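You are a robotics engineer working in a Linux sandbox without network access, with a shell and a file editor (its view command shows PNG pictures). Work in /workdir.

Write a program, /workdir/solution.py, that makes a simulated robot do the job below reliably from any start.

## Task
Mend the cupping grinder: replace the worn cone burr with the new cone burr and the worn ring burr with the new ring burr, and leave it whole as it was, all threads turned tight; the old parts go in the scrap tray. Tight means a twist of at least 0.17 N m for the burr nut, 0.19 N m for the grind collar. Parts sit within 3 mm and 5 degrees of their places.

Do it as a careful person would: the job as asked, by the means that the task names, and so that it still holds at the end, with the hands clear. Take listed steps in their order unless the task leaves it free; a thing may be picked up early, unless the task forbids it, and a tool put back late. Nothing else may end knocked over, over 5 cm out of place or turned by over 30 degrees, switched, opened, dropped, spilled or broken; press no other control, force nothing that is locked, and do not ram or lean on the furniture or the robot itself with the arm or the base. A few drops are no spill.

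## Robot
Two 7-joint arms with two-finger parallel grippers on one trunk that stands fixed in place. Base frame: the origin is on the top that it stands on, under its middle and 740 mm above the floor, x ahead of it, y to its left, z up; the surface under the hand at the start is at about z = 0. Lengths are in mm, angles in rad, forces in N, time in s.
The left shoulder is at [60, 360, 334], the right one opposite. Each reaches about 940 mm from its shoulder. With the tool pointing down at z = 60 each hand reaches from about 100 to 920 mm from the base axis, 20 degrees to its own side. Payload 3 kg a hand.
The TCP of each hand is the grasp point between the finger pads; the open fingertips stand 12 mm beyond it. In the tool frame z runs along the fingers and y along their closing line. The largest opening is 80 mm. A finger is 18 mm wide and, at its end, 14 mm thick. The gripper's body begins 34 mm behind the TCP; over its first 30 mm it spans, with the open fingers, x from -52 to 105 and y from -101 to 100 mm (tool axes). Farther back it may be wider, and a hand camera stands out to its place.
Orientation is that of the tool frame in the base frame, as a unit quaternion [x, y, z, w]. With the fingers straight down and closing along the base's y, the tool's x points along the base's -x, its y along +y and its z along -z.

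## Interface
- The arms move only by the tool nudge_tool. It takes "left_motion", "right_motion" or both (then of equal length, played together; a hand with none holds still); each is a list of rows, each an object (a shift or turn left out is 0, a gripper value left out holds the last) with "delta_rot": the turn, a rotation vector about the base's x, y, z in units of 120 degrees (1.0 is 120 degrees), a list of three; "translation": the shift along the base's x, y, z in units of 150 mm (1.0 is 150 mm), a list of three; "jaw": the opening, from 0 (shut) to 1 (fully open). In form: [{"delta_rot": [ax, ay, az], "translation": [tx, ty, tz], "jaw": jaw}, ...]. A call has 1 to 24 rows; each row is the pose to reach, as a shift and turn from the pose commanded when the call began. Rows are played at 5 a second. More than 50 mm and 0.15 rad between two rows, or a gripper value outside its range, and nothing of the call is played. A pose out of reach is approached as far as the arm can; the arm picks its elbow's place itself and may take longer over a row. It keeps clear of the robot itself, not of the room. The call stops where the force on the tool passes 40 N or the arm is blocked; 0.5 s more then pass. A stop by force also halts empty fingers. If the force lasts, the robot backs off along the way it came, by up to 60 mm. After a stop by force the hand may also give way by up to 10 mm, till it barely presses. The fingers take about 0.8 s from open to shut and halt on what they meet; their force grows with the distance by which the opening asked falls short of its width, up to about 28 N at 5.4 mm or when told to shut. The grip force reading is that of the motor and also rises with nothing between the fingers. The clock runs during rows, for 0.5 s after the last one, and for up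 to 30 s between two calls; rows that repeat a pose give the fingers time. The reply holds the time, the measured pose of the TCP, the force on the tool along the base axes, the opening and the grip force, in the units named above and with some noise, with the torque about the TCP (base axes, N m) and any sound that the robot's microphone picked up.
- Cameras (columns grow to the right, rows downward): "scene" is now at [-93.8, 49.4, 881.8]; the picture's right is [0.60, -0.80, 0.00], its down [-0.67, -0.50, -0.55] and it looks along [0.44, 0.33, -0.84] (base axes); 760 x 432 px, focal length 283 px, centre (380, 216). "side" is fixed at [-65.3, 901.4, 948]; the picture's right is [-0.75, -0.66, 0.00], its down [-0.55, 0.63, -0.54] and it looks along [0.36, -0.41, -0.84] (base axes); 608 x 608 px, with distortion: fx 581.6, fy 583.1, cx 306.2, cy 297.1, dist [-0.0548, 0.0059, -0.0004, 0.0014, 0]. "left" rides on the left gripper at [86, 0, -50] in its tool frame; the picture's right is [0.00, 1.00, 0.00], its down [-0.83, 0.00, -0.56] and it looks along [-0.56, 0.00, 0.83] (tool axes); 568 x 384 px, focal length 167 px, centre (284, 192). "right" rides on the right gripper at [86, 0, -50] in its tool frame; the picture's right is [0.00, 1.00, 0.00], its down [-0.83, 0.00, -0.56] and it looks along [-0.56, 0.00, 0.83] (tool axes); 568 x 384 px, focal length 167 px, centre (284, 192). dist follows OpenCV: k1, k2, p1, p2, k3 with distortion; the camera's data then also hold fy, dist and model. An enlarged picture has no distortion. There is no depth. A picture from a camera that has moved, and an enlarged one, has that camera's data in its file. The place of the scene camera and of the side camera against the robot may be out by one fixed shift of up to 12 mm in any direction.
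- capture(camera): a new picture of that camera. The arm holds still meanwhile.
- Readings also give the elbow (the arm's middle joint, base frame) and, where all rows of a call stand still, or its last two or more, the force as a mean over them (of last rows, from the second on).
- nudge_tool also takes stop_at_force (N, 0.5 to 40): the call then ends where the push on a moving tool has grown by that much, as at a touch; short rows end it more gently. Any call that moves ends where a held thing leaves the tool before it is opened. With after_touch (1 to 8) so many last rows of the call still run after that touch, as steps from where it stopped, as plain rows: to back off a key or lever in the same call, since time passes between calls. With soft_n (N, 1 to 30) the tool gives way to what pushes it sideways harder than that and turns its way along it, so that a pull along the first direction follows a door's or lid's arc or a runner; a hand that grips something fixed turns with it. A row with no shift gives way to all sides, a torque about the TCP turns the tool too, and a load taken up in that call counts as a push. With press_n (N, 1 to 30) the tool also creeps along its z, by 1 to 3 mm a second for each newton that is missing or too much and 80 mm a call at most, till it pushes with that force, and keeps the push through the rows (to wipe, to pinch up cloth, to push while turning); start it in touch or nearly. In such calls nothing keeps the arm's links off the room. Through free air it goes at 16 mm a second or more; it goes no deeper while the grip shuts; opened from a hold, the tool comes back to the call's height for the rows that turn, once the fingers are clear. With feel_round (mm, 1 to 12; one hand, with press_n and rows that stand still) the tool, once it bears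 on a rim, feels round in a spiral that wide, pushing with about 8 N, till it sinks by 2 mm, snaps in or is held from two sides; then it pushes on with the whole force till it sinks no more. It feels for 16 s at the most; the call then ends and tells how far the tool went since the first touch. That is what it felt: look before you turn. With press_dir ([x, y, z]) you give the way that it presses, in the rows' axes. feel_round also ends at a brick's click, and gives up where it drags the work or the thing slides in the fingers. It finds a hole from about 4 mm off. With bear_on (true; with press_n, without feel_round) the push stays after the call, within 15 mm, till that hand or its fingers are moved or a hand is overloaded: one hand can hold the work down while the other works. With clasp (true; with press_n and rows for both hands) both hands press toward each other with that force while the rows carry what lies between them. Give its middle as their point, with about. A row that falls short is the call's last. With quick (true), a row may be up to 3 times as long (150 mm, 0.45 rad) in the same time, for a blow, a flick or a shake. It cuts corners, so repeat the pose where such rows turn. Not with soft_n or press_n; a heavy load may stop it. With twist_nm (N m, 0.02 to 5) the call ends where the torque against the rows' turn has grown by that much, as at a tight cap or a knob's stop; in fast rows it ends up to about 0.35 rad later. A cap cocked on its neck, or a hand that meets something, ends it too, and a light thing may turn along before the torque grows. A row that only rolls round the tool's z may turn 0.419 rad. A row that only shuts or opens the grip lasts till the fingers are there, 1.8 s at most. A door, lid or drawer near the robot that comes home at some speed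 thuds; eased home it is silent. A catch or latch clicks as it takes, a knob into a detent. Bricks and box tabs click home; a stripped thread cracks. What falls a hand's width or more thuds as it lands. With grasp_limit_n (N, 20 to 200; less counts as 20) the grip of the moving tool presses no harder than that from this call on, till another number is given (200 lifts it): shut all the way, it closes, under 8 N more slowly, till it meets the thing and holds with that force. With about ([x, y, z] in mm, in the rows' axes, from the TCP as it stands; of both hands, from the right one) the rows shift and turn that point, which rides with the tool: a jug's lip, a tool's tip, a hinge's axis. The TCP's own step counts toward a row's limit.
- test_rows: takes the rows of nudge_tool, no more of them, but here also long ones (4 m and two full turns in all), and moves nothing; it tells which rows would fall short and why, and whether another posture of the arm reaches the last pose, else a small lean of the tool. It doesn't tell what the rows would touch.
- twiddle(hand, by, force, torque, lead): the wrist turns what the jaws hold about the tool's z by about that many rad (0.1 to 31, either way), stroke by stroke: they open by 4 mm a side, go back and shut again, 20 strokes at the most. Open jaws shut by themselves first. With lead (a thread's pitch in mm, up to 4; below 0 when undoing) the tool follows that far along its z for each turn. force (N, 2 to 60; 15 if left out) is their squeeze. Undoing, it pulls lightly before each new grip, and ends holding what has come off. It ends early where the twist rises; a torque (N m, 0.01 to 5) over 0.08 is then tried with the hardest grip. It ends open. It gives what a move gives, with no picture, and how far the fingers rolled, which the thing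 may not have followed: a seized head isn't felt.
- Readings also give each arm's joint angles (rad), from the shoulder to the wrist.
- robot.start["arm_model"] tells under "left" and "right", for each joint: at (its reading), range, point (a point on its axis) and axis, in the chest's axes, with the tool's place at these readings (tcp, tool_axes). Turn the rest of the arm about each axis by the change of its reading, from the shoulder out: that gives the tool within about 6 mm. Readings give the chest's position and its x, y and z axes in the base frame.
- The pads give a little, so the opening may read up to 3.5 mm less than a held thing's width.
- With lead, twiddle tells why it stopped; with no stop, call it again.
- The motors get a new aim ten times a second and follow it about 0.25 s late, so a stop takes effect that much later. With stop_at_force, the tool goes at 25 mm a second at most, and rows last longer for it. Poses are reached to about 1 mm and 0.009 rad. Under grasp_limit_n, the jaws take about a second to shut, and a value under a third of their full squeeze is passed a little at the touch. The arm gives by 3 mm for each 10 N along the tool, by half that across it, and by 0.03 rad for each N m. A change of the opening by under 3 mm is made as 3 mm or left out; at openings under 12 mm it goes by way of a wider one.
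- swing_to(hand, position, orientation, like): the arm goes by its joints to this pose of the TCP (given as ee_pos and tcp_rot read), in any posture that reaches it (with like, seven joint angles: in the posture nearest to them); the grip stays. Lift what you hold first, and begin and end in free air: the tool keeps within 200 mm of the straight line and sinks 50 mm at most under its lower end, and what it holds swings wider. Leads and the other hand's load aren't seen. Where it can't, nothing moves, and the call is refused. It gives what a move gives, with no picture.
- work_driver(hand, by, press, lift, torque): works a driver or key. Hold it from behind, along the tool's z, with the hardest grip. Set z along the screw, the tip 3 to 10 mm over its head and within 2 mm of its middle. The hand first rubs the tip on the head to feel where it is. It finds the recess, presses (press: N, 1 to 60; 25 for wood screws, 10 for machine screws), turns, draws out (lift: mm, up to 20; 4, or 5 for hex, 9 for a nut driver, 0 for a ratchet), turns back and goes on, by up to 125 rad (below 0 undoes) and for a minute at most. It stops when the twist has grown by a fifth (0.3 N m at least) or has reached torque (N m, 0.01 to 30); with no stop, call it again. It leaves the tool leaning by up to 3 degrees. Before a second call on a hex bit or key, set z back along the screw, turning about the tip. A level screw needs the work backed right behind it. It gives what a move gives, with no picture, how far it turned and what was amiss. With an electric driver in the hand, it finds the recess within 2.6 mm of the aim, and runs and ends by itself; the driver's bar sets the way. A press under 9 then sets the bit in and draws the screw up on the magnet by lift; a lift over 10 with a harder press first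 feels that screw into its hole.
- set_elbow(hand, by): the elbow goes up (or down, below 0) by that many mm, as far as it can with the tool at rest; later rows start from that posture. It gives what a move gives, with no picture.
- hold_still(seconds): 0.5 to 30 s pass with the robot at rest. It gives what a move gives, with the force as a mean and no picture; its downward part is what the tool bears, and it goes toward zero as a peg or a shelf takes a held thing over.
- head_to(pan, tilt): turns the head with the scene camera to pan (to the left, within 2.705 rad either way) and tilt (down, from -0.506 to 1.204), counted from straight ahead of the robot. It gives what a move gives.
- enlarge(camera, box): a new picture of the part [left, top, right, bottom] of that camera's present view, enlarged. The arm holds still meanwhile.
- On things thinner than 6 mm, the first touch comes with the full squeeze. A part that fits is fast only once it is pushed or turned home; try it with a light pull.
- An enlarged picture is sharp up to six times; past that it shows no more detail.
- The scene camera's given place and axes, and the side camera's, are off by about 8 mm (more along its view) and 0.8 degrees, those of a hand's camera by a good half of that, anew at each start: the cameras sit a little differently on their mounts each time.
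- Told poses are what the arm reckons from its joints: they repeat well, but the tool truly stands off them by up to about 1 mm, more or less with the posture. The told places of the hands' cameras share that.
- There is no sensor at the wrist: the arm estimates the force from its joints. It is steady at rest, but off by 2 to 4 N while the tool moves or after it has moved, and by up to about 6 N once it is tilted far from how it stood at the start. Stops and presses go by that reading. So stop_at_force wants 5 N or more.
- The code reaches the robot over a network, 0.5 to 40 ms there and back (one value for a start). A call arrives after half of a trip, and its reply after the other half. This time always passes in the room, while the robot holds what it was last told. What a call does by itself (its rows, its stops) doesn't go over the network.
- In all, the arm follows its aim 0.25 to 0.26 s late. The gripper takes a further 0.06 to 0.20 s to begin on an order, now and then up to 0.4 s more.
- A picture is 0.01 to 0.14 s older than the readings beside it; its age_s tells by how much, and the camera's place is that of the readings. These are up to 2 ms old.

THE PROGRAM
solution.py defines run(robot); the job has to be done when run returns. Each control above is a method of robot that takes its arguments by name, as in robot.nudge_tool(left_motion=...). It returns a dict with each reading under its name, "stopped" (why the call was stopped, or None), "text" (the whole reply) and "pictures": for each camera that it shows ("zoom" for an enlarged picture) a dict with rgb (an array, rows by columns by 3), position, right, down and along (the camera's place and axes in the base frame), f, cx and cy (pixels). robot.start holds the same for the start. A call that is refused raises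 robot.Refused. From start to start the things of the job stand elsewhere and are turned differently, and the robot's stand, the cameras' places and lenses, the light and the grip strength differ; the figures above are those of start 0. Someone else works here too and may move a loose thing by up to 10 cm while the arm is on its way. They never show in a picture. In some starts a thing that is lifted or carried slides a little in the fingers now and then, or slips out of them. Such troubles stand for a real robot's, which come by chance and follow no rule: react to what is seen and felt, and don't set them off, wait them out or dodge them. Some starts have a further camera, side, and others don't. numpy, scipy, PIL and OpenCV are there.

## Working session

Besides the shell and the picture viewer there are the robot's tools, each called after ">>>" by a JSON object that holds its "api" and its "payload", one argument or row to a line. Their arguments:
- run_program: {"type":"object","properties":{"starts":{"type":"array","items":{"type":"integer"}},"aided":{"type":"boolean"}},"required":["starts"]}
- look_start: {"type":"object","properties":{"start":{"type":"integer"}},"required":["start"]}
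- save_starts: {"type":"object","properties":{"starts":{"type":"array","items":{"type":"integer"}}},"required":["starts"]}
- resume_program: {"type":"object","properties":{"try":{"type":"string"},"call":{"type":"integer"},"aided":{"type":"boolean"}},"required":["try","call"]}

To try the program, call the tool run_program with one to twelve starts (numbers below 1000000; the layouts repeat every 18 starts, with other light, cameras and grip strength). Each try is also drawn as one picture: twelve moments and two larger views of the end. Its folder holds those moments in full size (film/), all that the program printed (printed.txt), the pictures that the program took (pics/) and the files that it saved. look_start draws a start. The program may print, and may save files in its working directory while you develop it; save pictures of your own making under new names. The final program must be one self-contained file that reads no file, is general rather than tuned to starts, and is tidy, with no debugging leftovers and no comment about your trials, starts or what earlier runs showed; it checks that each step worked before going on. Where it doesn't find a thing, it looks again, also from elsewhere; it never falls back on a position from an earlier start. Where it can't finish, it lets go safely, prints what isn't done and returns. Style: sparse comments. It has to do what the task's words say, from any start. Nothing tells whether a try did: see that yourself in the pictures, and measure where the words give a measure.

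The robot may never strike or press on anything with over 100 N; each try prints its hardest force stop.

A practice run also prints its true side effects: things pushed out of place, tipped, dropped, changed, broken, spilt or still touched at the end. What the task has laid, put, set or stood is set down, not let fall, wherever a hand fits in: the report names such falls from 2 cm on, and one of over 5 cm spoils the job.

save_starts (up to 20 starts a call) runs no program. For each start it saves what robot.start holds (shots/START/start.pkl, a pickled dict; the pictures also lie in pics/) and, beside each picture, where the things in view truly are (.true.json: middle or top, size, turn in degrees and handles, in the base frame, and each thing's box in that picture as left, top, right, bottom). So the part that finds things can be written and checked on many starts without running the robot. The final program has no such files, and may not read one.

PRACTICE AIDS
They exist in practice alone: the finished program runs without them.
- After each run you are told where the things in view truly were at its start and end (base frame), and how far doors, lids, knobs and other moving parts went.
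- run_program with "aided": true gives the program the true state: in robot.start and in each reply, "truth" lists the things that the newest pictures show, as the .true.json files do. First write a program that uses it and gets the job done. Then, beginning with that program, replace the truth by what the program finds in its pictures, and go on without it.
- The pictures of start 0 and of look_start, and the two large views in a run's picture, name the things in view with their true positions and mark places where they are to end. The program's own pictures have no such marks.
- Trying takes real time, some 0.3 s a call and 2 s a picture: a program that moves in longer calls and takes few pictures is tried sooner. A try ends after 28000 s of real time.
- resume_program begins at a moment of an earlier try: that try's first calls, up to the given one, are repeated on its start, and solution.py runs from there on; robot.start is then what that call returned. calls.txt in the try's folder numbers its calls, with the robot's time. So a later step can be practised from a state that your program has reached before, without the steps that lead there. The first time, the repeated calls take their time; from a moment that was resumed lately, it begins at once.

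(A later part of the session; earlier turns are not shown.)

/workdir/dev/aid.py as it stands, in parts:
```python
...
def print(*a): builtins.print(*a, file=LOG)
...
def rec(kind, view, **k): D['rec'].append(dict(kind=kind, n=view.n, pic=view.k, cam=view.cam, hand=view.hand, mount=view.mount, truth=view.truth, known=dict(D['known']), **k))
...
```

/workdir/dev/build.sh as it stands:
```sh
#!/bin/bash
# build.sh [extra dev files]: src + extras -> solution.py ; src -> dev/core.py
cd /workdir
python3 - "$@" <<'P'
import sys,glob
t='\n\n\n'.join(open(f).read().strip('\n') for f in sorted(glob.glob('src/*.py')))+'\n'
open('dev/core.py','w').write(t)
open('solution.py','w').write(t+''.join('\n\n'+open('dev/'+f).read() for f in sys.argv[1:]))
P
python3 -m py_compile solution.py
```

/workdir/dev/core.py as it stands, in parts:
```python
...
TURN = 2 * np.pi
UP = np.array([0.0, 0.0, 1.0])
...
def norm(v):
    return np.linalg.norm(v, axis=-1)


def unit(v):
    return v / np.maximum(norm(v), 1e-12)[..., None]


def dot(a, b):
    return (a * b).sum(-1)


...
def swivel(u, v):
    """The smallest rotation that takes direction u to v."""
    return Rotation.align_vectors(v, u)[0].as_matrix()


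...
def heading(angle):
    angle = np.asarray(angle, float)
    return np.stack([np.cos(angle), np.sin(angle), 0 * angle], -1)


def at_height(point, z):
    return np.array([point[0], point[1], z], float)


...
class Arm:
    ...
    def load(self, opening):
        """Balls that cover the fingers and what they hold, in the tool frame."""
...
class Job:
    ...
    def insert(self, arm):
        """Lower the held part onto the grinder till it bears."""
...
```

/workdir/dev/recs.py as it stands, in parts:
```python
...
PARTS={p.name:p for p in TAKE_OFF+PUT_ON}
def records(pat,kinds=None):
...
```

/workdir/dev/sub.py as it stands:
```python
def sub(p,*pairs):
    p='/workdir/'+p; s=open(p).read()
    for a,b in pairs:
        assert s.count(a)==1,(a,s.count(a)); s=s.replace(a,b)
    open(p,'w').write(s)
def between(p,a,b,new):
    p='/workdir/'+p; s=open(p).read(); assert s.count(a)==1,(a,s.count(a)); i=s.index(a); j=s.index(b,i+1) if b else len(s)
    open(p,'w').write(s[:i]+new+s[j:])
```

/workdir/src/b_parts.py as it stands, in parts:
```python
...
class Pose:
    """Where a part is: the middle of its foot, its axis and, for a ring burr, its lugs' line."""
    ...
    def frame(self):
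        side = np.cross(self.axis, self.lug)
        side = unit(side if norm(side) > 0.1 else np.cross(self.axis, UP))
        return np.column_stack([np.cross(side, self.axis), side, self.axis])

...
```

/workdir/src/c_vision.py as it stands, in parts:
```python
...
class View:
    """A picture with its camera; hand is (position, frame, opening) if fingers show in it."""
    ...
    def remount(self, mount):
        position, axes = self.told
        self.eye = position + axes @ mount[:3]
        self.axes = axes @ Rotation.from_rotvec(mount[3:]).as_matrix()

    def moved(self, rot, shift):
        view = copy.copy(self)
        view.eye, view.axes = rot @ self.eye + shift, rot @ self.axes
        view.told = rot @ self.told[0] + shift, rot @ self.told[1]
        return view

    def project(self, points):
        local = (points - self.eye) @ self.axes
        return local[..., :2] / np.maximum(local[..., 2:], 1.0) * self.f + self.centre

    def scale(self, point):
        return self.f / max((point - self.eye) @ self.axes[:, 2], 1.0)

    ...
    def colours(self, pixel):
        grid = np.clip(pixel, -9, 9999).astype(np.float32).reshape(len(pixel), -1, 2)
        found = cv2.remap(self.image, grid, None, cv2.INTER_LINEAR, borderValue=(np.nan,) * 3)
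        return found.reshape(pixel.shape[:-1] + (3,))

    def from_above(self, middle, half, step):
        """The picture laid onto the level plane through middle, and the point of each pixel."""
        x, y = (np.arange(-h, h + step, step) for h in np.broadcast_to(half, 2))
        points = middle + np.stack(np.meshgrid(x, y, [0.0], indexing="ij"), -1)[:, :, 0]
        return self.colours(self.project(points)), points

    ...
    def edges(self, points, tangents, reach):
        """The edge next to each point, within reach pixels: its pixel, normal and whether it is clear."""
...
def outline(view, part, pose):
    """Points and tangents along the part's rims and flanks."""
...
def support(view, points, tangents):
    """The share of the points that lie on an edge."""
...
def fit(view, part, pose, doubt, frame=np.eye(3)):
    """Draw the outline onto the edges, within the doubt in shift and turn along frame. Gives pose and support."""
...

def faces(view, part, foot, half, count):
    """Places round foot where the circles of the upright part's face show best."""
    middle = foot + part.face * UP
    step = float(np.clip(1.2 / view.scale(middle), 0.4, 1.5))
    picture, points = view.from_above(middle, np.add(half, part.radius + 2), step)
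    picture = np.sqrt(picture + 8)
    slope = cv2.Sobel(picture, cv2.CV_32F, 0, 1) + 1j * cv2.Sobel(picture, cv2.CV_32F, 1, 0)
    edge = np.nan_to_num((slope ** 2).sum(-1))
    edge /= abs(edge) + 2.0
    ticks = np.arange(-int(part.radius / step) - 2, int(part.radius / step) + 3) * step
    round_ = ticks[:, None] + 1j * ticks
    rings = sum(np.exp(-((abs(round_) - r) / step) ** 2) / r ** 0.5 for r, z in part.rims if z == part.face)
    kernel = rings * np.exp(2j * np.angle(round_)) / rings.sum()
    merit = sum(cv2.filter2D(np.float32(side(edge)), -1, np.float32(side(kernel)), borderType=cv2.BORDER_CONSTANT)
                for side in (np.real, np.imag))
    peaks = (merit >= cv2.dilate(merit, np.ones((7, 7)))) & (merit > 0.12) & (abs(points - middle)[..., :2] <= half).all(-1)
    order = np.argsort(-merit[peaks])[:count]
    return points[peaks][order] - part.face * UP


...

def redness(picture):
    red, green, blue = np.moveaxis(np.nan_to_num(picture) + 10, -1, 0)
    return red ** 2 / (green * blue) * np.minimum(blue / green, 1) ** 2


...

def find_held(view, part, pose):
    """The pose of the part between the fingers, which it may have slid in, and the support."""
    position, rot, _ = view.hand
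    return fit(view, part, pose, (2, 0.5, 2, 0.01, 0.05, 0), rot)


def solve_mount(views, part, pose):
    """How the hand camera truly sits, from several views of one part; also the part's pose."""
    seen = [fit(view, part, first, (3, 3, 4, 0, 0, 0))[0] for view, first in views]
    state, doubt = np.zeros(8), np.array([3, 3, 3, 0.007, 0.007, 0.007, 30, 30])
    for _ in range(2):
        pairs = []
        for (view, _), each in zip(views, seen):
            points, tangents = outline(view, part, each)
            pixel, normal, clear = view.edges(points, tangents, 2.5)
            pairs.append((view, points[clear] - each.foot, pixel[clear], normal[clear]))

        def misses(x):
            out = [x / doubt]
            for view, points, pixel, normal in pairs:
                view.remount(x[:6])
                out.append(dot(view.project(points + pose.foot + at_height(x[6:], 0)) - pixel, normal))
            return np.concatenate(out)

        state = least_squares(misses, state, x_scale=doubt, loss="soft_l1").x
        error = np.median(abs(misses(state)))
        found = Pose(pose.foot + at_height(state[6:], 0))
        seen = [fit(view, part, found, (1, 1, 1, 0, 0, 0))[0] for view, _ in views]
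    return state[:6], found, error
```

```bash
cd /workdir; python3 - <<'E'
import sys; sys.path.insert(0,'dev')
from sub import *
between('src/c_vision.py','def faces(','def redness','''def edge_field(view, middle, half, step):
    """The edges in the level plane through middle, as complex numbers of twice their direction."""
    picture = np.sqrt(view.from_above(middle, half, step)[0] + 8)
    slope = cv2.Sobel(picture, cv2.CV_32F, 0, 1) + 1j * cv2.Sobel(picture, cv2.CV_32F, 1, 0)
    edge = np.nan_to_num((slope ** 2).sum(-1))
    edge /= abs(edge) + 12 * np.median(abs(edge[edge != 0]) if edge.any() else 1) ** 0.5 * 0.2
    return [cv2.GaussianBlur(np.float32(side), (0, 0), 0.8) for side in (edge.real, edge.imag)]


def likely(view, part, poses, half):
    """For each pose, the level shift within half that lays its outline best on edges, as (merit, pose)."""
    middle = np.mean([pose.foot + part.face * pose.axis for pose in poses], 0)
    step = float(np.clip(1 / view.scale(middle), 0.6, 1.5))
    shapes = []
    for pose in poses:
        points, tangents = outline(view, part, pose)
        rays = np.stack([points, points + 0.1 * tangents]) - view.eye
        flat = (view.eye + rays * (middle[2] - view.eye[2]) / rays[..., 2:] - middle)[..., :2] / step
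        near = norm(flat[0]) * step < 3 * part.radius + part.height
        shapes.append((np.round(flat[0, near]).astype(int), -(unit(flat[1] - flat[0])[near] @ [1, 1j]) ** 2))
    shift = int(half / step)
    border = max(abs(cells).max(initial=0) for cells, _ in shapes)
    real, imag = edge_field(view, middle, (shift + border) * step, step)
    found = []
    for pose, (cells, normals) in zip(poses, shapes):
        merit = np.zeros((2 * shift + 1,) * 2, np.float32)
        for (x, y), normal in zip(cells + border, normals.tolist()):
            window = np.s_[x:x + len(merit), y:y + len(merit)]
            merit += real[window] * normal.real + imag[window] * normal.imag
        best = np.array(np.unravel_index(merit.argmax(), merit.shape))
        found.append((merit.max() / (len(cells) + 20), pose.moved(np.eye(3), at_height((best - shift) * step, 0))))
    return found


def match(view, part, poses, half, doubt, frame=np.eye(3)):
    """The pose that fits the picture best, starting from poses shifted by up to half, and its support."""
    starts = sorted(likely(view, part, poses, half), key=lambda each: -each[0])[:4]
    return max((fit(view, part, pose, doubt, frame) for _, pose in starts), key=lambda each: each[1])


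def warmth(view, part, pose):
    """How much redder the part is than what lies round it."""
    round_ = heading(np.linspace(0, TURN, 48))
    face = pose.foot + part.face * pose.axis + (part.rims[0][0] + part.rims[1][0]) / 2 * round_ @ pose.frame.T
    ground = np.concatenate([at_height(pose.foot, 0) + (part.radius + gap) * round_ for gap in (20, 40)])
    face, ground = (np.median(np.nan_to_num(view.colours(view.project(points)), nan=100), 0) + 4 for points in (face, ground))
    return face / ground


''')
sub('src/c_vision.py',('''        x, y = (np.arange(-h, h + step, step) for h in np.broadcast_to(half, 2))
        points = middle + np.stack(np.meshgrid(x, y, [0.0], indexing="ij"), -1)[:, :, 0]''','''        ticks = np.arange(-round(half / step), round(half / step) + 1) * step
        points = middle + np.stack(np.meshgrid(ticks, ticks, [0.0], indexing="ij"), -1)[:, :, 0]'''))
between('src/c_vision.py','def find_held',None,'''def solve_mount(views, part, pose):
    """How the hand camera truly sits and where the part stands, from several views of it; also their supports."""
    state, doubt = np.zeros(8), np.array([5, 5, 5, 0.013, 0.013, 0.013, 30, 30])

    def misses(x):
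        out = [x / doubt]
        for view, points, pixel, normal in pairs:
            view.remount(x[:6])
            out.append(dot(view.project(points + pose.foot + at_height(x[6:], 0)) - pixel, normal))
        return np.concatenate(out)

    for _ in range(3):
        pairs = []
        for view, seen in views:
            points, tangents = outline(view, part, seen)
            pixel, normal, clear = view.edges(points, tangents, 2.0)
            local = (points[clear] - seen.foot) @ swivel(UP, seen.axis)
            pairs.append((view, local, pixel[clear], normal[clear]))
        state = least_squares(misses, state, x_scale=doubt, loss="cauchy" if state.any() else "soft_l1").x
        misses(state)
        found = Pose(pose.foot + at_height(state[6:], 0))
        fits = [fit(view, part, found, (0.7, 0.7, 0.5, 0, 0, 0)) for view, _ in views]
        views = [(view, seen) for (view, _), (seen, _) in zip(views, fits)]
    return state[:6], found, [merit * (norm(seen.foot - found.foot) < 1.5) for seen, merit in fits]
''')
E
dev/build.sh; cat > dev/t_cal.py <<'E'
from recs import *
import time
for d in sorted(glob.glob('/workdir/runs/'+sys.argv[1])):
    A=pickle.load(open(d+'/rec.pkl','rb')); R={r['n']:r for r in records(os.path.basename(d),['upright'])}; out={}
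    for m in A:
        if m['kind']!='mount': continue
        p=PARTS[m['part']]; views=[]; t0=time.time(); s=[]
        ns=[n for n in R if R[n]['cam']==m['cam'] and not R[n]['cal'] and R[n]['part']==p.name and R[n]['half']<50]
        for n in ns:
            r=R[n]; v=View(load(r['file']),None,r['hand'])
            P,k=match(v,p,[Pose(r['foot']+z*UP) for z in (-8,-4,0,4,8)],r['half'],(3,3,5,0.02,0.02,0)); s.append(k)
            if k>0.35: views.append((v,P))
        T=np.array(m['known'][p.name]['centre'])
        mount,P,sup=solve_mount(views,p,Pose(R[ns[0]]['foot'])); out[m['cam']]=mount
        print(d[-2:],m['cam'][0],p.name[:6],mount*[1,1,1,100,100,100],(P.foot-T)[:2],np.array(s),np.array(sup),'%.1f'%(time.time()-t0))
    pickle.dump(out,open(d+'/mounts.pkl','wb'))
E
python3 dev/t_cal.py '020*'
```

```text
36 l hopper [ 3.    1.68  2.77  0.21  1.58 -1.51] [0.42 0.66] [0.86 0.89 0.9  0.89 0.87 0.89] [0.85 0.89 0.89 0.87 0.85 0.89] 0.9
36 r bean h [ 5.58  2.54  4.9  -0.43 -0.37  0.06] [0.25 0.45] [0.6  0.64 0.69 0.82 0.77 0.66] [0.58 0.63 0.65 0.76 0.74 0.64] 1.2
38 l hopper [-6.43 -0.92  5.94 -0.18  5.05 -7.14] [-0.66 -0.53] [0.88 0.92 0.89 0.89 0.94 0.88] [0.88 0.89 0.88 0.88 0.93 0.88] 1.0
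38 r hopper [ 5.61  3.15 14.   -0.26 -5.63  7.64] [-0.45  0.63] [0.85 0.87 0.91 0.89 0.87 0.88] [0.77 0.84 0.78 0.81 0.81 0.76] 1.0
40 l hopper [-10.2   -3.39  -0.94   0.09   0.77  -1.  ] [ 0.15 -0.12] [0.87 0.86 0.85 0.9  0.93 0.88] [0.86 0.85 0.84 0.89 0.93 0.87] 0.9
40 r hopper [-1.81 -6.48 -0.34 -0.45 -0.42  0.02] [-0.54  0.28] [0.84 0.89 0.87 0.88 0.89 0.86] [0.84 0.88 0.86 0.88 0.88 0.86] 0.9
41 l hopper [-4.57  2.78 16.33  0.01  3.76 -5.58] [ 1.11 -0.66] [0.87 0.91 0.91 0.9  0.91 0.88] [0.87 0.88 0.89 0.86 0.9  0.87] 0.9
41 r hopper [ 7.18 -1.1  -4.73 -0.13 -2.05  2.28] [-0.07 -0.89] [0.87 0.93 0.89 0.88 0.93 0.88] [0.87 0.92 0.89 0.86 0.92 0.87] 0.9
42 l hopper [-3.04 -4.03 -7.89  0.06  0.1  -1.86] [0.22 0.05] [0.85 0.88 0.88 0.88 0.91 0.86] [0.85 0.88 0.88 0.87 0.89 0.86] 0.9
42 r hopper [ 2.72 -1.77 -2.25  0.2  -0.05 -0.36] [-0.44  0.55] [0.87 0.92 0.89 0.88 0.9  0.86] [0.86 0.91 0.89 0.86 0.9  0.86] 0.9
44 l hopper [-7.53 -0.34  4.47 -0.32  1.28 -2.12] [-0.08  0.71] [0.87 0.88 0.89 0.91 0.93 0.89] [0.86 0.86 0.88 0.91 0.91 0.89] 0.9
44 r hopper [-2.65 -0.8  -1.35 -0.23  0.96 -0.6 ] [ 0.46 -0.3 ] [0.85 0.92 0.89 0.89 0.9  0.89] [0.83 0.9  0.88 0.89 0.89 0.89] 0.9
47 l hopper [ 1.88  0.   -2.48  0.86 -2.05  3.01] [ 1.09 -0.11] [0.87 0.9  0.89 0.88 0.93 0.88] [0.87 0.9  0.88 0.88 0.93 0.88] 0.9
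47 r hopper [-4.03  2.97 -1.39 -0.12  0.35  0.53] [-0.32 -0.35] [0.8  0.83 0.86 0.9  0.83 0.87] [0.8  0.81 0.84 0.87 0.83 0.85] 0.9
49 l hopper [ 0.11 -0.8  -2.62  0.32  2.3  -2.3 ] [-0.22  0.46] [0.86 0.89 0.9  0.88 0.92 0.85] [0.83 0.89 0.89 0.87 0.91 0.84] 0.9
49 r hopper [-3.62 -2.18 -1.21 -0.89  1.19 -2.37] [ 0.42 -0.39] [0.85 0.89 0.88 0.89 0.89 0.87] [0.83 0.89 0.85 0.87 0.87 0.87] 0.9
50 l hopper [ 2.33 -1.15  0.12  1.21 -3.22  5.36] [-1.09 -0.78] [0.88 0.9  0.88 0.87 0.92 0.88] [0.88 0.89 0.84 0.86 0.88 0.88] 0.9
50 r hopper [-11.29   1.19   1.19   0.36   7.19 -11.41] [0.09 0.37] [0.84 0.85 0.87 0.85 0.89 0.88] [0.79 0.79 0.59 0.74 0.77 0.8 ] 1.0
51 l hopper [-4.45  1.41 10.26 -0.37  1.42 -3.05] [-0.26  0.64] [0.88 0.92 0.89 0.92 0.92 0.89] [0.88 0.91 0.88 0.91 0.91 0.89] 0.9
51 r hopper [ 0.58  4.15 -0.97  0.52 -1.73  2.81] [0.3 0.8] [0.84 0.82 0.87 0.89 0.83 0.88] [0.83 0.81 0.85 0.89 0.83 0.87] 1.0
52 r hopper [-3.62  0.88  1.65  0.13 -0.28 -0.04] [-0.28  0.44] [0.88 0.87 0.88 0.89 0.83 0.89] [0.86 0.85 0.87 0.88 0.82 0.88] 1.0
52 l new co [-1.03 -5.58  7.72  0.42  1.83 -1.16] [-1.04 -0.34] [0.86 0.9  0.9  0.88 0.83 0.9 ] [0.85 0.88 0.9  0.87 0.82 0.9 ] 0.7
53 l hopper [ 2.69 -2.51 -0.65  0.09  0.51 -0.2 ] [-1.4  -0.05] [0.87 0.91 0.88 0.88 0.93 0.88] [0.84 0.87 0.85 0.87 0.91 0.87] 0.9
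53 r hopper [ 11.23   0.86  12.53   0.48 -14.85  20.65] [-0.53 -0.61] [0.88 0.92 0.89 0.91 0.92 0.91] [0.84 0.9  0.81 0.88 0.88 0.89] 1.0
```

```bash
cd /workdir; ls; ls src dev runs; wc -l src/*; cat src/a_head.py src/b_parts.py
```

```text
__pycache__
dev
pics
runs
shots
solution.py
src
start0
dev:
aid.py
build.sh
core.py
e1.py
e2.py
e3.py
e4.py
e5.py
e6.py
e7.py
e8.py
e9.py
fake.py
fk.sh
kin.py
m7.npy
mk.sh
mont.py
mounts.pkl
pp.sh
recs.py
smoke.py
sub.py
t_ba.py
t_base.py
t_cal.py
t_clut.py
t_cost.py
t_dbg.py
t_dbg2.py
t_dim.py
t_facts.py
t_kin.py
t_leaf.py
t_look.py
t_lug.py
t_noise.py
t_prof.py
t_tray.py
t_v1.py
v0.py
xlib.py

runs:
002_start7
003_start7
004_start7
006_start7
007_start7
008_start7
009_start7
010_start7
011_start11
011_start13
011_start16
011_start4
012_start10
012_start6
012_start9
013_start19
013_start22
013_start25
013_start26
013_start29
013_start34
014_start19
014_start22
014_start25
014_start26
014_start29
014_start34
015_start19
015_start22
015_start25
015_start26
015_start29
015_start34
016_start19
017_start19
018_start36
018_start38
018_start40
018_start41
018_start42
018_start44
018_start47
018_start49
018_start50
018_start51
018_start52
018_start53
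019_start36
020_start36
020_start38
020_start40
020_start41
020_start42
020_start44
020_start47
020_start49
020_start50
020_start51
020_start52
020_start53
021_start36
022_start47
023_start36
024_start36
025_start42

src:
a_head.py
b_parts.py
c_vision.py
d_kin.py
e_arm.py
f_room.py
g_job.py
   91 src/a_head.py
   84 src/b_parts.py
  271 src/c_vision.py
  114 src/d_kin.py
  226 src/e_arm.py
  146 src/f_room.py
  399 src/g_job.py
 1331 total
"""Replace both burrs of the cupping grinder.

The grinder is taken apart from the top, the worn burrs go to the scrap tray and the
parts are fitted in the order of the leaflet. All parts are round, so each is found
by matching its outline in the pictures. Lengths are in mm, angles in rad.
"""
import copy
from contextlib import suppress
from dataclasses import dataclass, field
from itertools import product

import cv2
import numpy as np
from scipy.optimize import least_squares
from scipy.sparse.csgraph import dijkstra
from scipy.spatial import KDTree
from scipy.spatial.transform import Rotation

TURN = 2 * np.pi
UP = np.array([0.0, 0.0, 1.0])


class Trouble(Exception):
    """A step did not work."""


class OutOfReach(Trouble):
    """The arm cannot get there."""


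class Dropped(Trouble):
    """The part is no longer between the fingers."""


# ---------------------------------------------------------------- geometry

def norm(v):
    return np.linalg.norm(v, axis=-1)


def unit(v):
    return v / np.maximum(norm(v), 1e-12)[..., None]


def dot(a, b):
    return (a * b).sum(-1)


def wrap(angle, period=TURN):
    return (angle + period / 2) % period - period / 2


def spin(axis, angle):
    return Rotation.from_rotvec(np.asarray(angle, float)[..., None] * axis).as_matrix()


def turn_of(rot):
    return Rotation.from_matrix(rot).as_rotvec()


def swivel(u, v):
    """The smallest rotation that takes direction u to v."""
    return Rotation.align_vectors(v, u)[0].as_matrix()


def angle_between(u, v):
    return np.arccos(np.clip(dot(u, v), -1, 1))


def angle_about(w, u, v):
    return np.arctan2(dot(np.cross(u, v), w), dot(u, v) - dot(u, w) * dot(v, w))


def heading(angle):
    angle = np.asarray(angle, float)
    return np.stack([np.cos(angle), np.sin(angle), 0 * angle], -1)


def at_height(point, z):
    return np.array([point[0], point[1], z], float)


def tool_down(yaw, lean=0.0):
    """Tool frame with the fingers down, leaning about their closing line."""
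    return spin(UP, yaw) @ np.diag([-1.0, 1.0, -1.0]) @ spin(np.array([0.0, 1.0, 0.0]), lean)


def yaw_of(rot):
    return np.arctan2(-rot[0, 1], rot[1, 1])


# ---------------------------------------------------------------- parts

@dataclass(eq=False)
class Part:
    name: str
    colour: str
    profile: list       # section through the part as (radius, height), anticlockwise
    rims: list          # circles that show as edges; those at the first one's height form its face
    seat: float         # height of its foot on the finished grinder
    entry: float        # height of its foot where it meets what it fits onto
    grip: float         # height of the TCP over its foot
    width: float        # between the fingers
    wall: float = 0.0   # radius of the wall to pinch, if too wide for the jaws
    pitch: float = 0.0
    lugs: bool = False
    leeway: float = 2.0  # how far over its seat it may come to bear when lowered
    body: np.ndarray = field(init=False, repr=False)

    def __post_init__(self):
        section = np.array(self.profile, float)
        self.radius, self.height = section.max(0)
        self.face = self.rims[0][1]
        self.gape = max(self.width + 14, 30)
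        self.body = np.zeros((int(self.height * 10) + 12, int(self.radius * 10) + 12), np.uint8)
        cv2.fillPoly(self.body, [np.round(section * 10 + [0, 5]).astype(np.int32)], 1)
        self.body = cv2.erode(self.body, np.ones((5, 5), np.uint8))

    def fits(self, opening):
        return max(self.width - 4, 1.3) < opening < self.width + 2.5

    def contains(self, points):
        row = np.clip(points[..., 2] * 10 + 5.5, 0, self.body.shape[0] - 1).astype(int)
        col = np.clip(norm(points[..., :2]) * 10 + 0.5, 0, self.body.shape[1] - 1).astype(int)
        return self.body[row, col] > 0


def cone_burr(name, colour):
    return Part(name, colour, [(4.3, 0), (14.4, 0), (14.4, 1.5), (9, 10.7), (9, 22), (4.3, 22)],
                [(9, 22), (4.3, 22), (14.4, 1.5), (9, 10.7), (4.3, 0)], seat=129, entry=162, grip=24.5, width=18)


def ring_burr(name, colour):
    return Part(name, colour, [(16, 0), (22, 0), (22, 22), (16.9, 22), (13, 12)],
                [(22, 22), (16.9, 22), (22, 0.5)], seat=129, entry=165, grip=24.5, width=43.6, lugs=True)


NEW_CONE, WORN_CONE = cone_burr("new cone burr", "steel"), cone_burr("worn cone burr", "rust")
NEW_RING, WORN_RING = ring_burr("new ring burr", "steel"), ring_burr("worn ring burr", "rust")
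NUT = Part("burr nut", "brass", [(4.3, 0), (11.1, 0), (11.1, 13.4), (10.6, 14), (4.3, 14)],
           [(10.6, 14), (4.3, 14), (11.1, 0.3), (4.3, 0)], seat=151, entry=162, grip=13.5, width=22, pitch=1.25, leeway=10.5)
COLLAR = Part("grind collar", "black", [(25, 0), (28.8, 0), (28.8, 41), (21.7, 41), (20.3, 39.3), (20.3, 28), (25, 28)],
              [(28.5, 41), (21.7, 41), (20.3, 39.3), (28.8, 0), (25, 0)], seat=123, entry=165, grip=33, width=58, pitch=2.0, leeway=10)
HOPPER = Part("bean hopper", "amber", [(16, 0), (19.5, 0), (19.5, 29), (44.5, 57), (44.5, 84.4), (41.5, 84.4), (41.5, 57), (16, 30)],
              [(44.5, 84.4), (41.5, 84.4), (44.5, 57), (16, 30), (19.5, 0)], seat=154, entry=165, grip=77, width=3, wall=43)
LID = Part("hopper lid", "black", [(0, 0), (40.5, 0), (40.5, 7), (46, 7), (46, 10), (11.1, 12.4), (11.1, 26.3), (9.8, 28), (0, 28)],
           [(45.9, 10), (11.1, 12.4), (11.1, 26.3), (45.8, 7)], seat=231, entry=238, grip=25.5, width=22)

TAKE_OFF = (LID, HOPPER, COLLAR, WORN_RING, NUT, WORN_CONE)
PUT_ON = (NEW_CONE, NUT, NEW_RING, COLLAR, HOPPER, LID)
TRAY_SIZE, TRAY_FLOOR, TRAY_RIM = np.array([124.0, 94.0]), 4.0, 22.0
LEAFLET_WIDTH, LEAFLET_HEIGHT, LEAFLET_LEAN = 420.0, 297.0, 0.47


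@dataclass
class Pose:
    """Where a part is: the middle of its foot, its axis and, for a ring burr, its lugs' line."""
    foot: np.ndarray
    axis: np.ndarray = field(default_factory=UP.copy)
    lug: np.ndarray = field(default_factory=lambda: heading(0.0))

    def moved(self, rot, shift):
        return Pose(rot @ self.foot + shift, rot @ self.axis, rot @ self.lug)

    @property
    def frame(self):
        side = np.cross(self.axis, self.lug)
        side = unit(side if norm(side) > 0.1 else np.cross(self.axis, UP))
        return np.column_stack([np.cross(side, self.axis), side, self.axis])

    @property
    def tilt(self):
        return angle_between(self.axis, UP)
```

```bash
cd /workdir; cat src/c_vision.py
```

```text
# ---------------------------------------------------------------- vision

class View:
    """A picture with its camera; hand is (position, frame, opening) if fingers show in it."""

    def __init__(self, picture, mount=None, hand=None):
        self.image = cv2.GaussianBlur(picture["rgb"].astype(np.float32), (0, 0), 1.0)
        self.f, self.centre = picture["f"], np.array([picture["cx"], picture["cy"]]) - 0.5
        self.size = np.array(self.image.shape[1::-1])
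        axes = np.column_stack([picture[key] for key in ("right", "down", "along")])
        self.told = np.array(picture["position"], float), Rotation.from_matrix(axes).as_matrix()
        self.hand = hand
        self.remount(np.zeros(6) if mount is None else mount)

    def remount(self, mount):
        position, axes = self.told
        self.eye = position + axes @ mount[:3]
        self.axes = axes @ Rotation.from_rotvec(mount[3:]).as_matrix()

    def moved(self, rot, shift):
        view = copy.copy(self)
        view.eye, view.axes = rot @ self.eye + shift, rot @ self.axes
        view.told = rot @ self.told[0] + shift, rot @ self.told[1]
        return view

    def project(self, points):
        local = (points - self.eye) @ self.axes
        return local[..., :2] / np.maximum(local[..., 2:], 1.0) * self.f + self.centre

    def scale(self, point):
        return self.f / max((point - self.eye) @ self.axes[:, 2], 1.0)

    def shows(self, points, border=2):
        pixel = self.project(points)
        return ((pixel > border) & (pixel < self.size - 1 - border)).all(-1)

    def colours(self, pixel):
        grid = np.clip(pixel, -9, 9999).astype(np.float32).reshape(len(pixel), -1, 2)
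        found = cv2.remap(self.image, grid, None, cv2.INTER_LINEAR, borderValue=(np.nan,) * 3)
        return found.reshape(pixel.shape[:-1] + (3,))

    def from_above(self, middle, half, step):
        """The picture laid onto the level plane through middle, and the point of each pixel."""
        ticks = np.arange(-round(half / step), round(half / step) + 1) * step
        points = middle + np.stack(np.meshgrid(ticks, ticks, [0.0], indexing="ij"), -1)[:, :, 0]
        return self.colours(self.project(points)), points

    def behind_fingers(self, points):
        if self.hand is None:
            return np.zeros(len(points), bool)
        position, rot, opening = self.hand
        start, eye = (points - position) @ rot, (self.eye - position) @ rot
        ray = start[:, None] + np.linspace(0, 0.6, 40)[:, None] * (eye - start)[:, None]
        x, y, z = abs(ray[..., 0]), abs(ray[..., 1]) - opening / 2, ray[..., 2]
        pad = (x < 10) & (z < 13) & (z > -7) & (y > -0.6) & (y < 16)
        stem = (x < 12) & (z <= -7) & (y > 4) & (y < 27)
        return (pad | stem | ((x < 22) & (z < -33))).any(1)

    def edges(self, points, tangents, reach):
        """The edge next to each point, within reach pixels: its pixel, normal and whether it is clear."""
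        pixel = self.project(points)
        along = unit(self.project(points + 0.05 * tangents) - pixel)
        normal = along[:, ::-1] * [1, -1]
        steps = np.arange(-np.ceil(reach) - 2, np.ceil(reach) + 2.1, 0.5)
        line = pixel[:, None] + steps[:, None] * normal[:, None]
        strip = sum(self.colours(line + k * along[:, None]) for k in (-2, 0, 2)) / 3
        slope = np.nan_to_num(norm(strip[:, 2:] - strip[:, :-2]))
        left, mid, right = slope[:, :-2], slope[:, 1:-1], slope[:, 2:]
        offset = steps[2:-2] + 0.25 * (right - left) / np.maximum(2 * mid - left - right, 1e-6)
        floor = np.clip(2.5 * np.percentile(slope, 25), 1.2, 3.0)
        merit = ((mid >= left) & (mid > right) & (mid > floor)) * np.sqrt(mid) * np.exp(-(steps[2:-2] / reach) ** 2)
        best = np.arange(len(points)), merit.argmax(1)
        clear = merit[best] > 0
        return pixel + (offset[best] * clear)[:, None] * normal, normal, clear


def visible(view, part, pose, points, tangents):
    """Those of the part's own points that the camera sees, in the base frame."""
    frame = pose.frame
    eye = (view.eye - pose.foot) @ frame
    steps = np.geomspace(0.8, 2 * part.radius + part.height, 70)
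    free = ~part.contains(points[:, None] + steps[:, None] * unit(eye - points)[:, None]).any(1)
    points, tangents = points[free] @ frame.T + pose.foot, tangents[free] @ frame.T
    keep = view.shows(points, 4) & ~view.behind_fingers(points)
    return points[keep], tangents[keep]


def outline(view, part, pose):
    """Points and tangents along the part's rims and flanks."""
    points, tangents = [], []
    for radius, height in part.rims:
        round_ = np.linspace(0, TURN, int(28 + 2 * radius), endpoint=False)
        points.append(radius * heading(round_) + height * UP)
        tangents.append(heading(round_ + np.pi / 2))
    eye = (view.eye - pose.foot) @ pose.frame
    for (r0, z0), (r1, z1) in zip(part.profile, part.profile[1:]):
        cosine = (r0 + (r1 - r0) * (eye[2] - z0) / max(z1 - z0, 1e-6)) / max(norm(eye[:2]), 1e-6)
        if z1 - z0 > 5 and abs(cosine) < 0.95:
            share = np.linspace(0.1, 0.9, int(4 + (z1 - z0) / 2))[:, None]
            for out in heading(np.arctan2(eye[1], eye[0]) + np.array([1, -1]) * np.arccos(cosine)):
                low, high = r0 * out + z0 * UP, r1 * out + z1 * UP
                points.append(low + share * (high - low))
                tangents.append(np.tile(unit(high - low), (len(share), 1)))
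    return visible(view, part, pose, np.concatenate(points), np.concatenate(tangents))


def support(view, points, tangents):
    """The share of the points that lie on an edge."""
    if len(points) < 8:
        return 0.0
    slack = max(1.0, 0.3 * view.scale(points[0]))
    pixel, _, clear = view.edges(points, tangents, slack)
    return float(np.mean(clear * np.exp(-(norm(pixel - view.project(points)) / slack) ** 2)))


def fit(view, part, pose, doubt, frame=np.eye(3)):
    """Draw the outline onto the edges, within the doubt in shift and turn along frame. Gives pose and support."""
    doubt, gone = np.maximum(doubt, 1e-4), np.zeros(6)
    for reach in (1.6, 1.0, 0.6, 0.4):
        points, tangents = outline(view, part, pose)
        if len(points) < 20:
            return pose, 0.0
        middle = pose.foot + part.face * pose.axis
        reach = max(reach * view.scale(middle), 1.5)
        target, normal, clear = view.edges(points, tangents, reach)
        pixel = view.project(points)
        miss = dot(target - pixel, normal)
        moves = [*frame.T, *(np.cross(axis, points - middle) for axis in frame.T)]
        slope = np.column_stack([dot(view.project(points + 1e-3 * move) - pixel, normal) * 1e3 for move in moves])
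        step = np.zeros(6)
        for spread in (1.0, 0.5, 0.25):
            weight = clear / (1 + ((miss - slope @ step) / (spread * reach)) ** 2) / 10
            step = np.linalg.solve(slope.T * weight @ slope + np.diag(doubt ** -2), slope.T * weight @ miss - gone / doubt ** 2)
        gone += step
        rot = Rotation.from_rotvec(frame @ step[3:]).as_matrix()
        pose = pose.moved(rot, middle + frame @ step[:3] - rot @ middle)
    return pose, support(view, *outline(view, part, pose))


def edge_field(view, middle, half, step):
    """The edges in the level plane through middle, as complex numbers of twice their direction."""
    picture = np.sqrt(view.from_above(middle, half, step)[0] + 8)
    slope = cv2.Sobel(picture, cv2.CV_32F, 0, 1) + 1j * cv2.Sobel(picture, cv2.CV_32F, 1, 0)
    edge = np.nan_to_num((slope ** 2).sum(-1))
    edge /= abs(edge) + 12 * np.median(abs(edge[edge != 0]) if edge.any() else 1) ** 0.5 * 0.2
    return [cv2.GaussianBlur(np.float32(side), (0, 0), 0.8) for side in (edge.real, edge.imag)]


def likely(view, part, poses, half):
    """For each pose, the level shift within half that lays its outline best on edges, as (merit, pose)."""
    middle = np.mean([pose.foot + part.face * pose.axis for pose in poses], 0)
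    step = float(np.clip(1 / view.scale(middle), 0.6, 1.5))
    shapes = []
    for pose in poses:
        points, tangents = outline(view, part, pose)
        rays = np.stack([points, points + 0.1 * tangents]) - view.eye
        flat = (view.eye + rays * (middle[2] - view.eye[2]) / rays[..., 2:] - middle)[..., :2] / step
        near = norm(flat[0]) * step < 3 * part.radius + part.height
        shapes.append((np.round(flat[0, near]).astype(int), -(unit(flat[1] - flat[0])[near] @ [1, 1j]) ** 2))
    shift = int(half / step)
    border = max(abs(cells).max(initial=0) for cells, _ in shapes)
    real, imag = edge_field(view, middle, (shift + border) * step, step)
    found = []
    for pose, (cells, normals) in zip(poses, shapes):
        merit = np.zeros((2 * shift + 1,) * 2, np.float32)
        for (x, y), normal in zip(cells + border, normals.tolist()):
            window = np.s_[x:x + len(merit), y:y + len(merit)]
            merit += real[window] * normal.real + imag[window] * normal.imag
        best = np.array(np.unravel_index(merit.argmax(), merit.shape))
        found.append((merit.max() / (len(cells) + 20), pose.moved(np.eye(3), at_height((best - shift) * step, 0))))
    return found


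def match(view, part, poses, half, doubt, frame=np.eye(3)):
    """The pose that fits the picture best, starting from poses shifted by up to half, and its support."""
    starts = sorted(likely(view, part, poses, half), key=lambda each: -each[0])[:4]
    return max((fit(view, part, pose, doubt, frame) for _, pose in starts), key=lambda each: each[1])


def warmth(view, part, pose):
    """How much redder the part is than what lies round it."""
    round_ = heading(np.linspace(0, TURN, 48))
    face = pose.foot + part.face * pose.axis + (part.rims[0][0] + part.rims[1][0]) / 2 * round_ @ pose.frame.T
    ground = np.concatenate([at_height(pose.foot, 0) + (part.radius + gap) * round_ for gap in (20, 40)])
    face, ground = (np.median(np.nan_to_num(view.colours(view.project(points)), nan=100), 0) + 4 for points in (face, ground))
    return face / ground


def redness(picture):
    red, green, blue = np.moveaxis(np.nan_to_num(picture) + 10, -1, 0)
    return red ** 2 / (green * blue) * np.minimum(blue / green, 1) ** 2


def find_slots(view, axis):
    """The line of the red marks on the grinder's shoulder, which point at the slots."""
    picture, points = view.from_above(at_height(axis, 117), 42, 0.4)
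    offset = (points - axis)[..., :2] @ [1, 1j]
    red = redness(picture)
    ring = (abs(offset) > 25) & (abs(offset) < 40) & ~np.isnan(picture[..., 0])
    marks = offset[ring & (red > 2.5 * np.median(red[ring]))]
    line = (marks ** 2).sum()
    if len(marks) < 60 or abs(line) < 0.9 * (abs(marks) ** 2).sum():
        return None
    return heading(np.angle(line) / 2)


def find_tray(view, near, half):
    """The middle of the red tray and the direction of its long side, or None."""
    step = 1.5
    picture, points = view.from_above(at_height(near, 0.7 * TRAY_RIM), half, step)
    red = redness(picture)
    mask = cv2.morphologyEx(np.uint8(red > 2.2 * np.percentile(red, 25)), cv2.MORPH_CLOSE, np.ones((5, 5)))
    for contour in cv2.findContours(mask, cv2.RETR_EXTERNAL, cv2.CHAIN_APPROX_NONE)[0]:
        middle, sides, angle = cv2.minAreaRect(np.float32(points[contour[:, 0, 1], contour[:, 0, 0], :2]))
        filled = cv2.contourArea(contour) * step ** 2 / TRAY_SIZE.prod()
        if abs(np.sort(sides)[::-1] - TRAY_SIZE - 5).max() < 14 and filled > 0.7:
            return at_height(middle, 0), heading(np.radians(angle + 90 * (sides[1] > sides[0])))
    return None


def find_leaflet(view, axis):
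    """The middle of the leaflet's foot edge and the way it leans back, or None."""
    share = np.linspace(0.03, 0.97, 24)
    rim = np.concatenate([np.column_stack(pair) for side in (0, 1)
                          for pair in ((share, 0 * share + side), (0 * share + side, share))])
    inward = (rim == 0) * 1.0 - (rim == 1)
    rim = (rim - [0.5, 0]) * [LEAFLET_WIDTH, LEAFLET_HEIGHT]
    best = np.array([axis[0] + 125, axis[1], 0.0])
    for span, gap in (((90, 180, 0.42), 16), ((18, 30, 0.08), 7), ((6, 8, 0.025), 3)):
        ticks = np.linspace(-1, 1, 15)
        tried = best + span * np.stack(np.meshgrid(ticks, ticks, ticks), -1).reshape(-1, 3)
        sheet = np.stack([heading(tried[:, 2] + np.pi / 2),
                          heading(tried[:, 2]) * np.sin(LEAFLET_LEAN) + UP * np.cos(LEAFLET_LEAN)], 1)
        inside, outside = (view.colours(view.project((rim + way * inward) @ sheet + (tried * [1, 1, 0])[:, None])).sum(-1)
                           for way in (gap, -gap))
        merit = np.clip(np.nan_to_num(np.log((inside + 30) / (outside + 30))), -0.1, 0.25).mean(1)
        best = tried[merit.argmax()]
    return (at_height(best, 0), heading(best[2])) if merit.max() > 0.08 else None


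def is_rough(view, cells):
    """For each point of the table, whether the view shows an edge or a pattern there."""
    around = cells[:, None] + 7 * heading(np.arange(8) * TURN / 8)
    level = np.log(view.colours(view.project(around)) + 10)
    return ~(np.ptp(level, axis=1).max(-1) < 0.16)


def solve_mount(views, part, pose):
    """How the hand camera truly sits and where the part stands, from several views of it; also their supports."""
    state, doubt = np.zeros(8), np.array([5, 5, 5, 0.013, 0.013, 0.013, 30, 30])

    def misses(x):
        out = [x / doubt]
        for view, points, pixel, normal in pairs:
            view.remount(x[:6])
            out.append(dot(view.project(points + pose.foot + at_height(x[6:], 0)) - pixel, normal))
        return np.concatenate(out)

    for _ in range(3):
        pairs = []
        for view, seen in views:
            points, tangents = outline(view, part, seen)
            pixel, normal, clear = view.edges(points, tangents, 2.0)
            local = (points[clear] - seen.foot) @ swivel(UP, seen.axis)
            pairs.append((view, local, pixel[clear], normal[clear]))
        state = least_squares(misses, state, x_scale=doubt, loss="cauchy" if state.any() else "soft_l1").x
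        misses(state)
        found = Pose(pose.foot + at_height(state[6:], 0))
        fits = [fit(view, part, found, (0.7, 0.7, 0.5, 0, 0, 0)) for view, _ in views]
        views = [(view, seen) for (view, _), (seen, _) in zip(views, fits)]
    return state[:6], found, [merit * (norm(seen.foot - found.foot) < 1.5) for seen, merit in fits]
```

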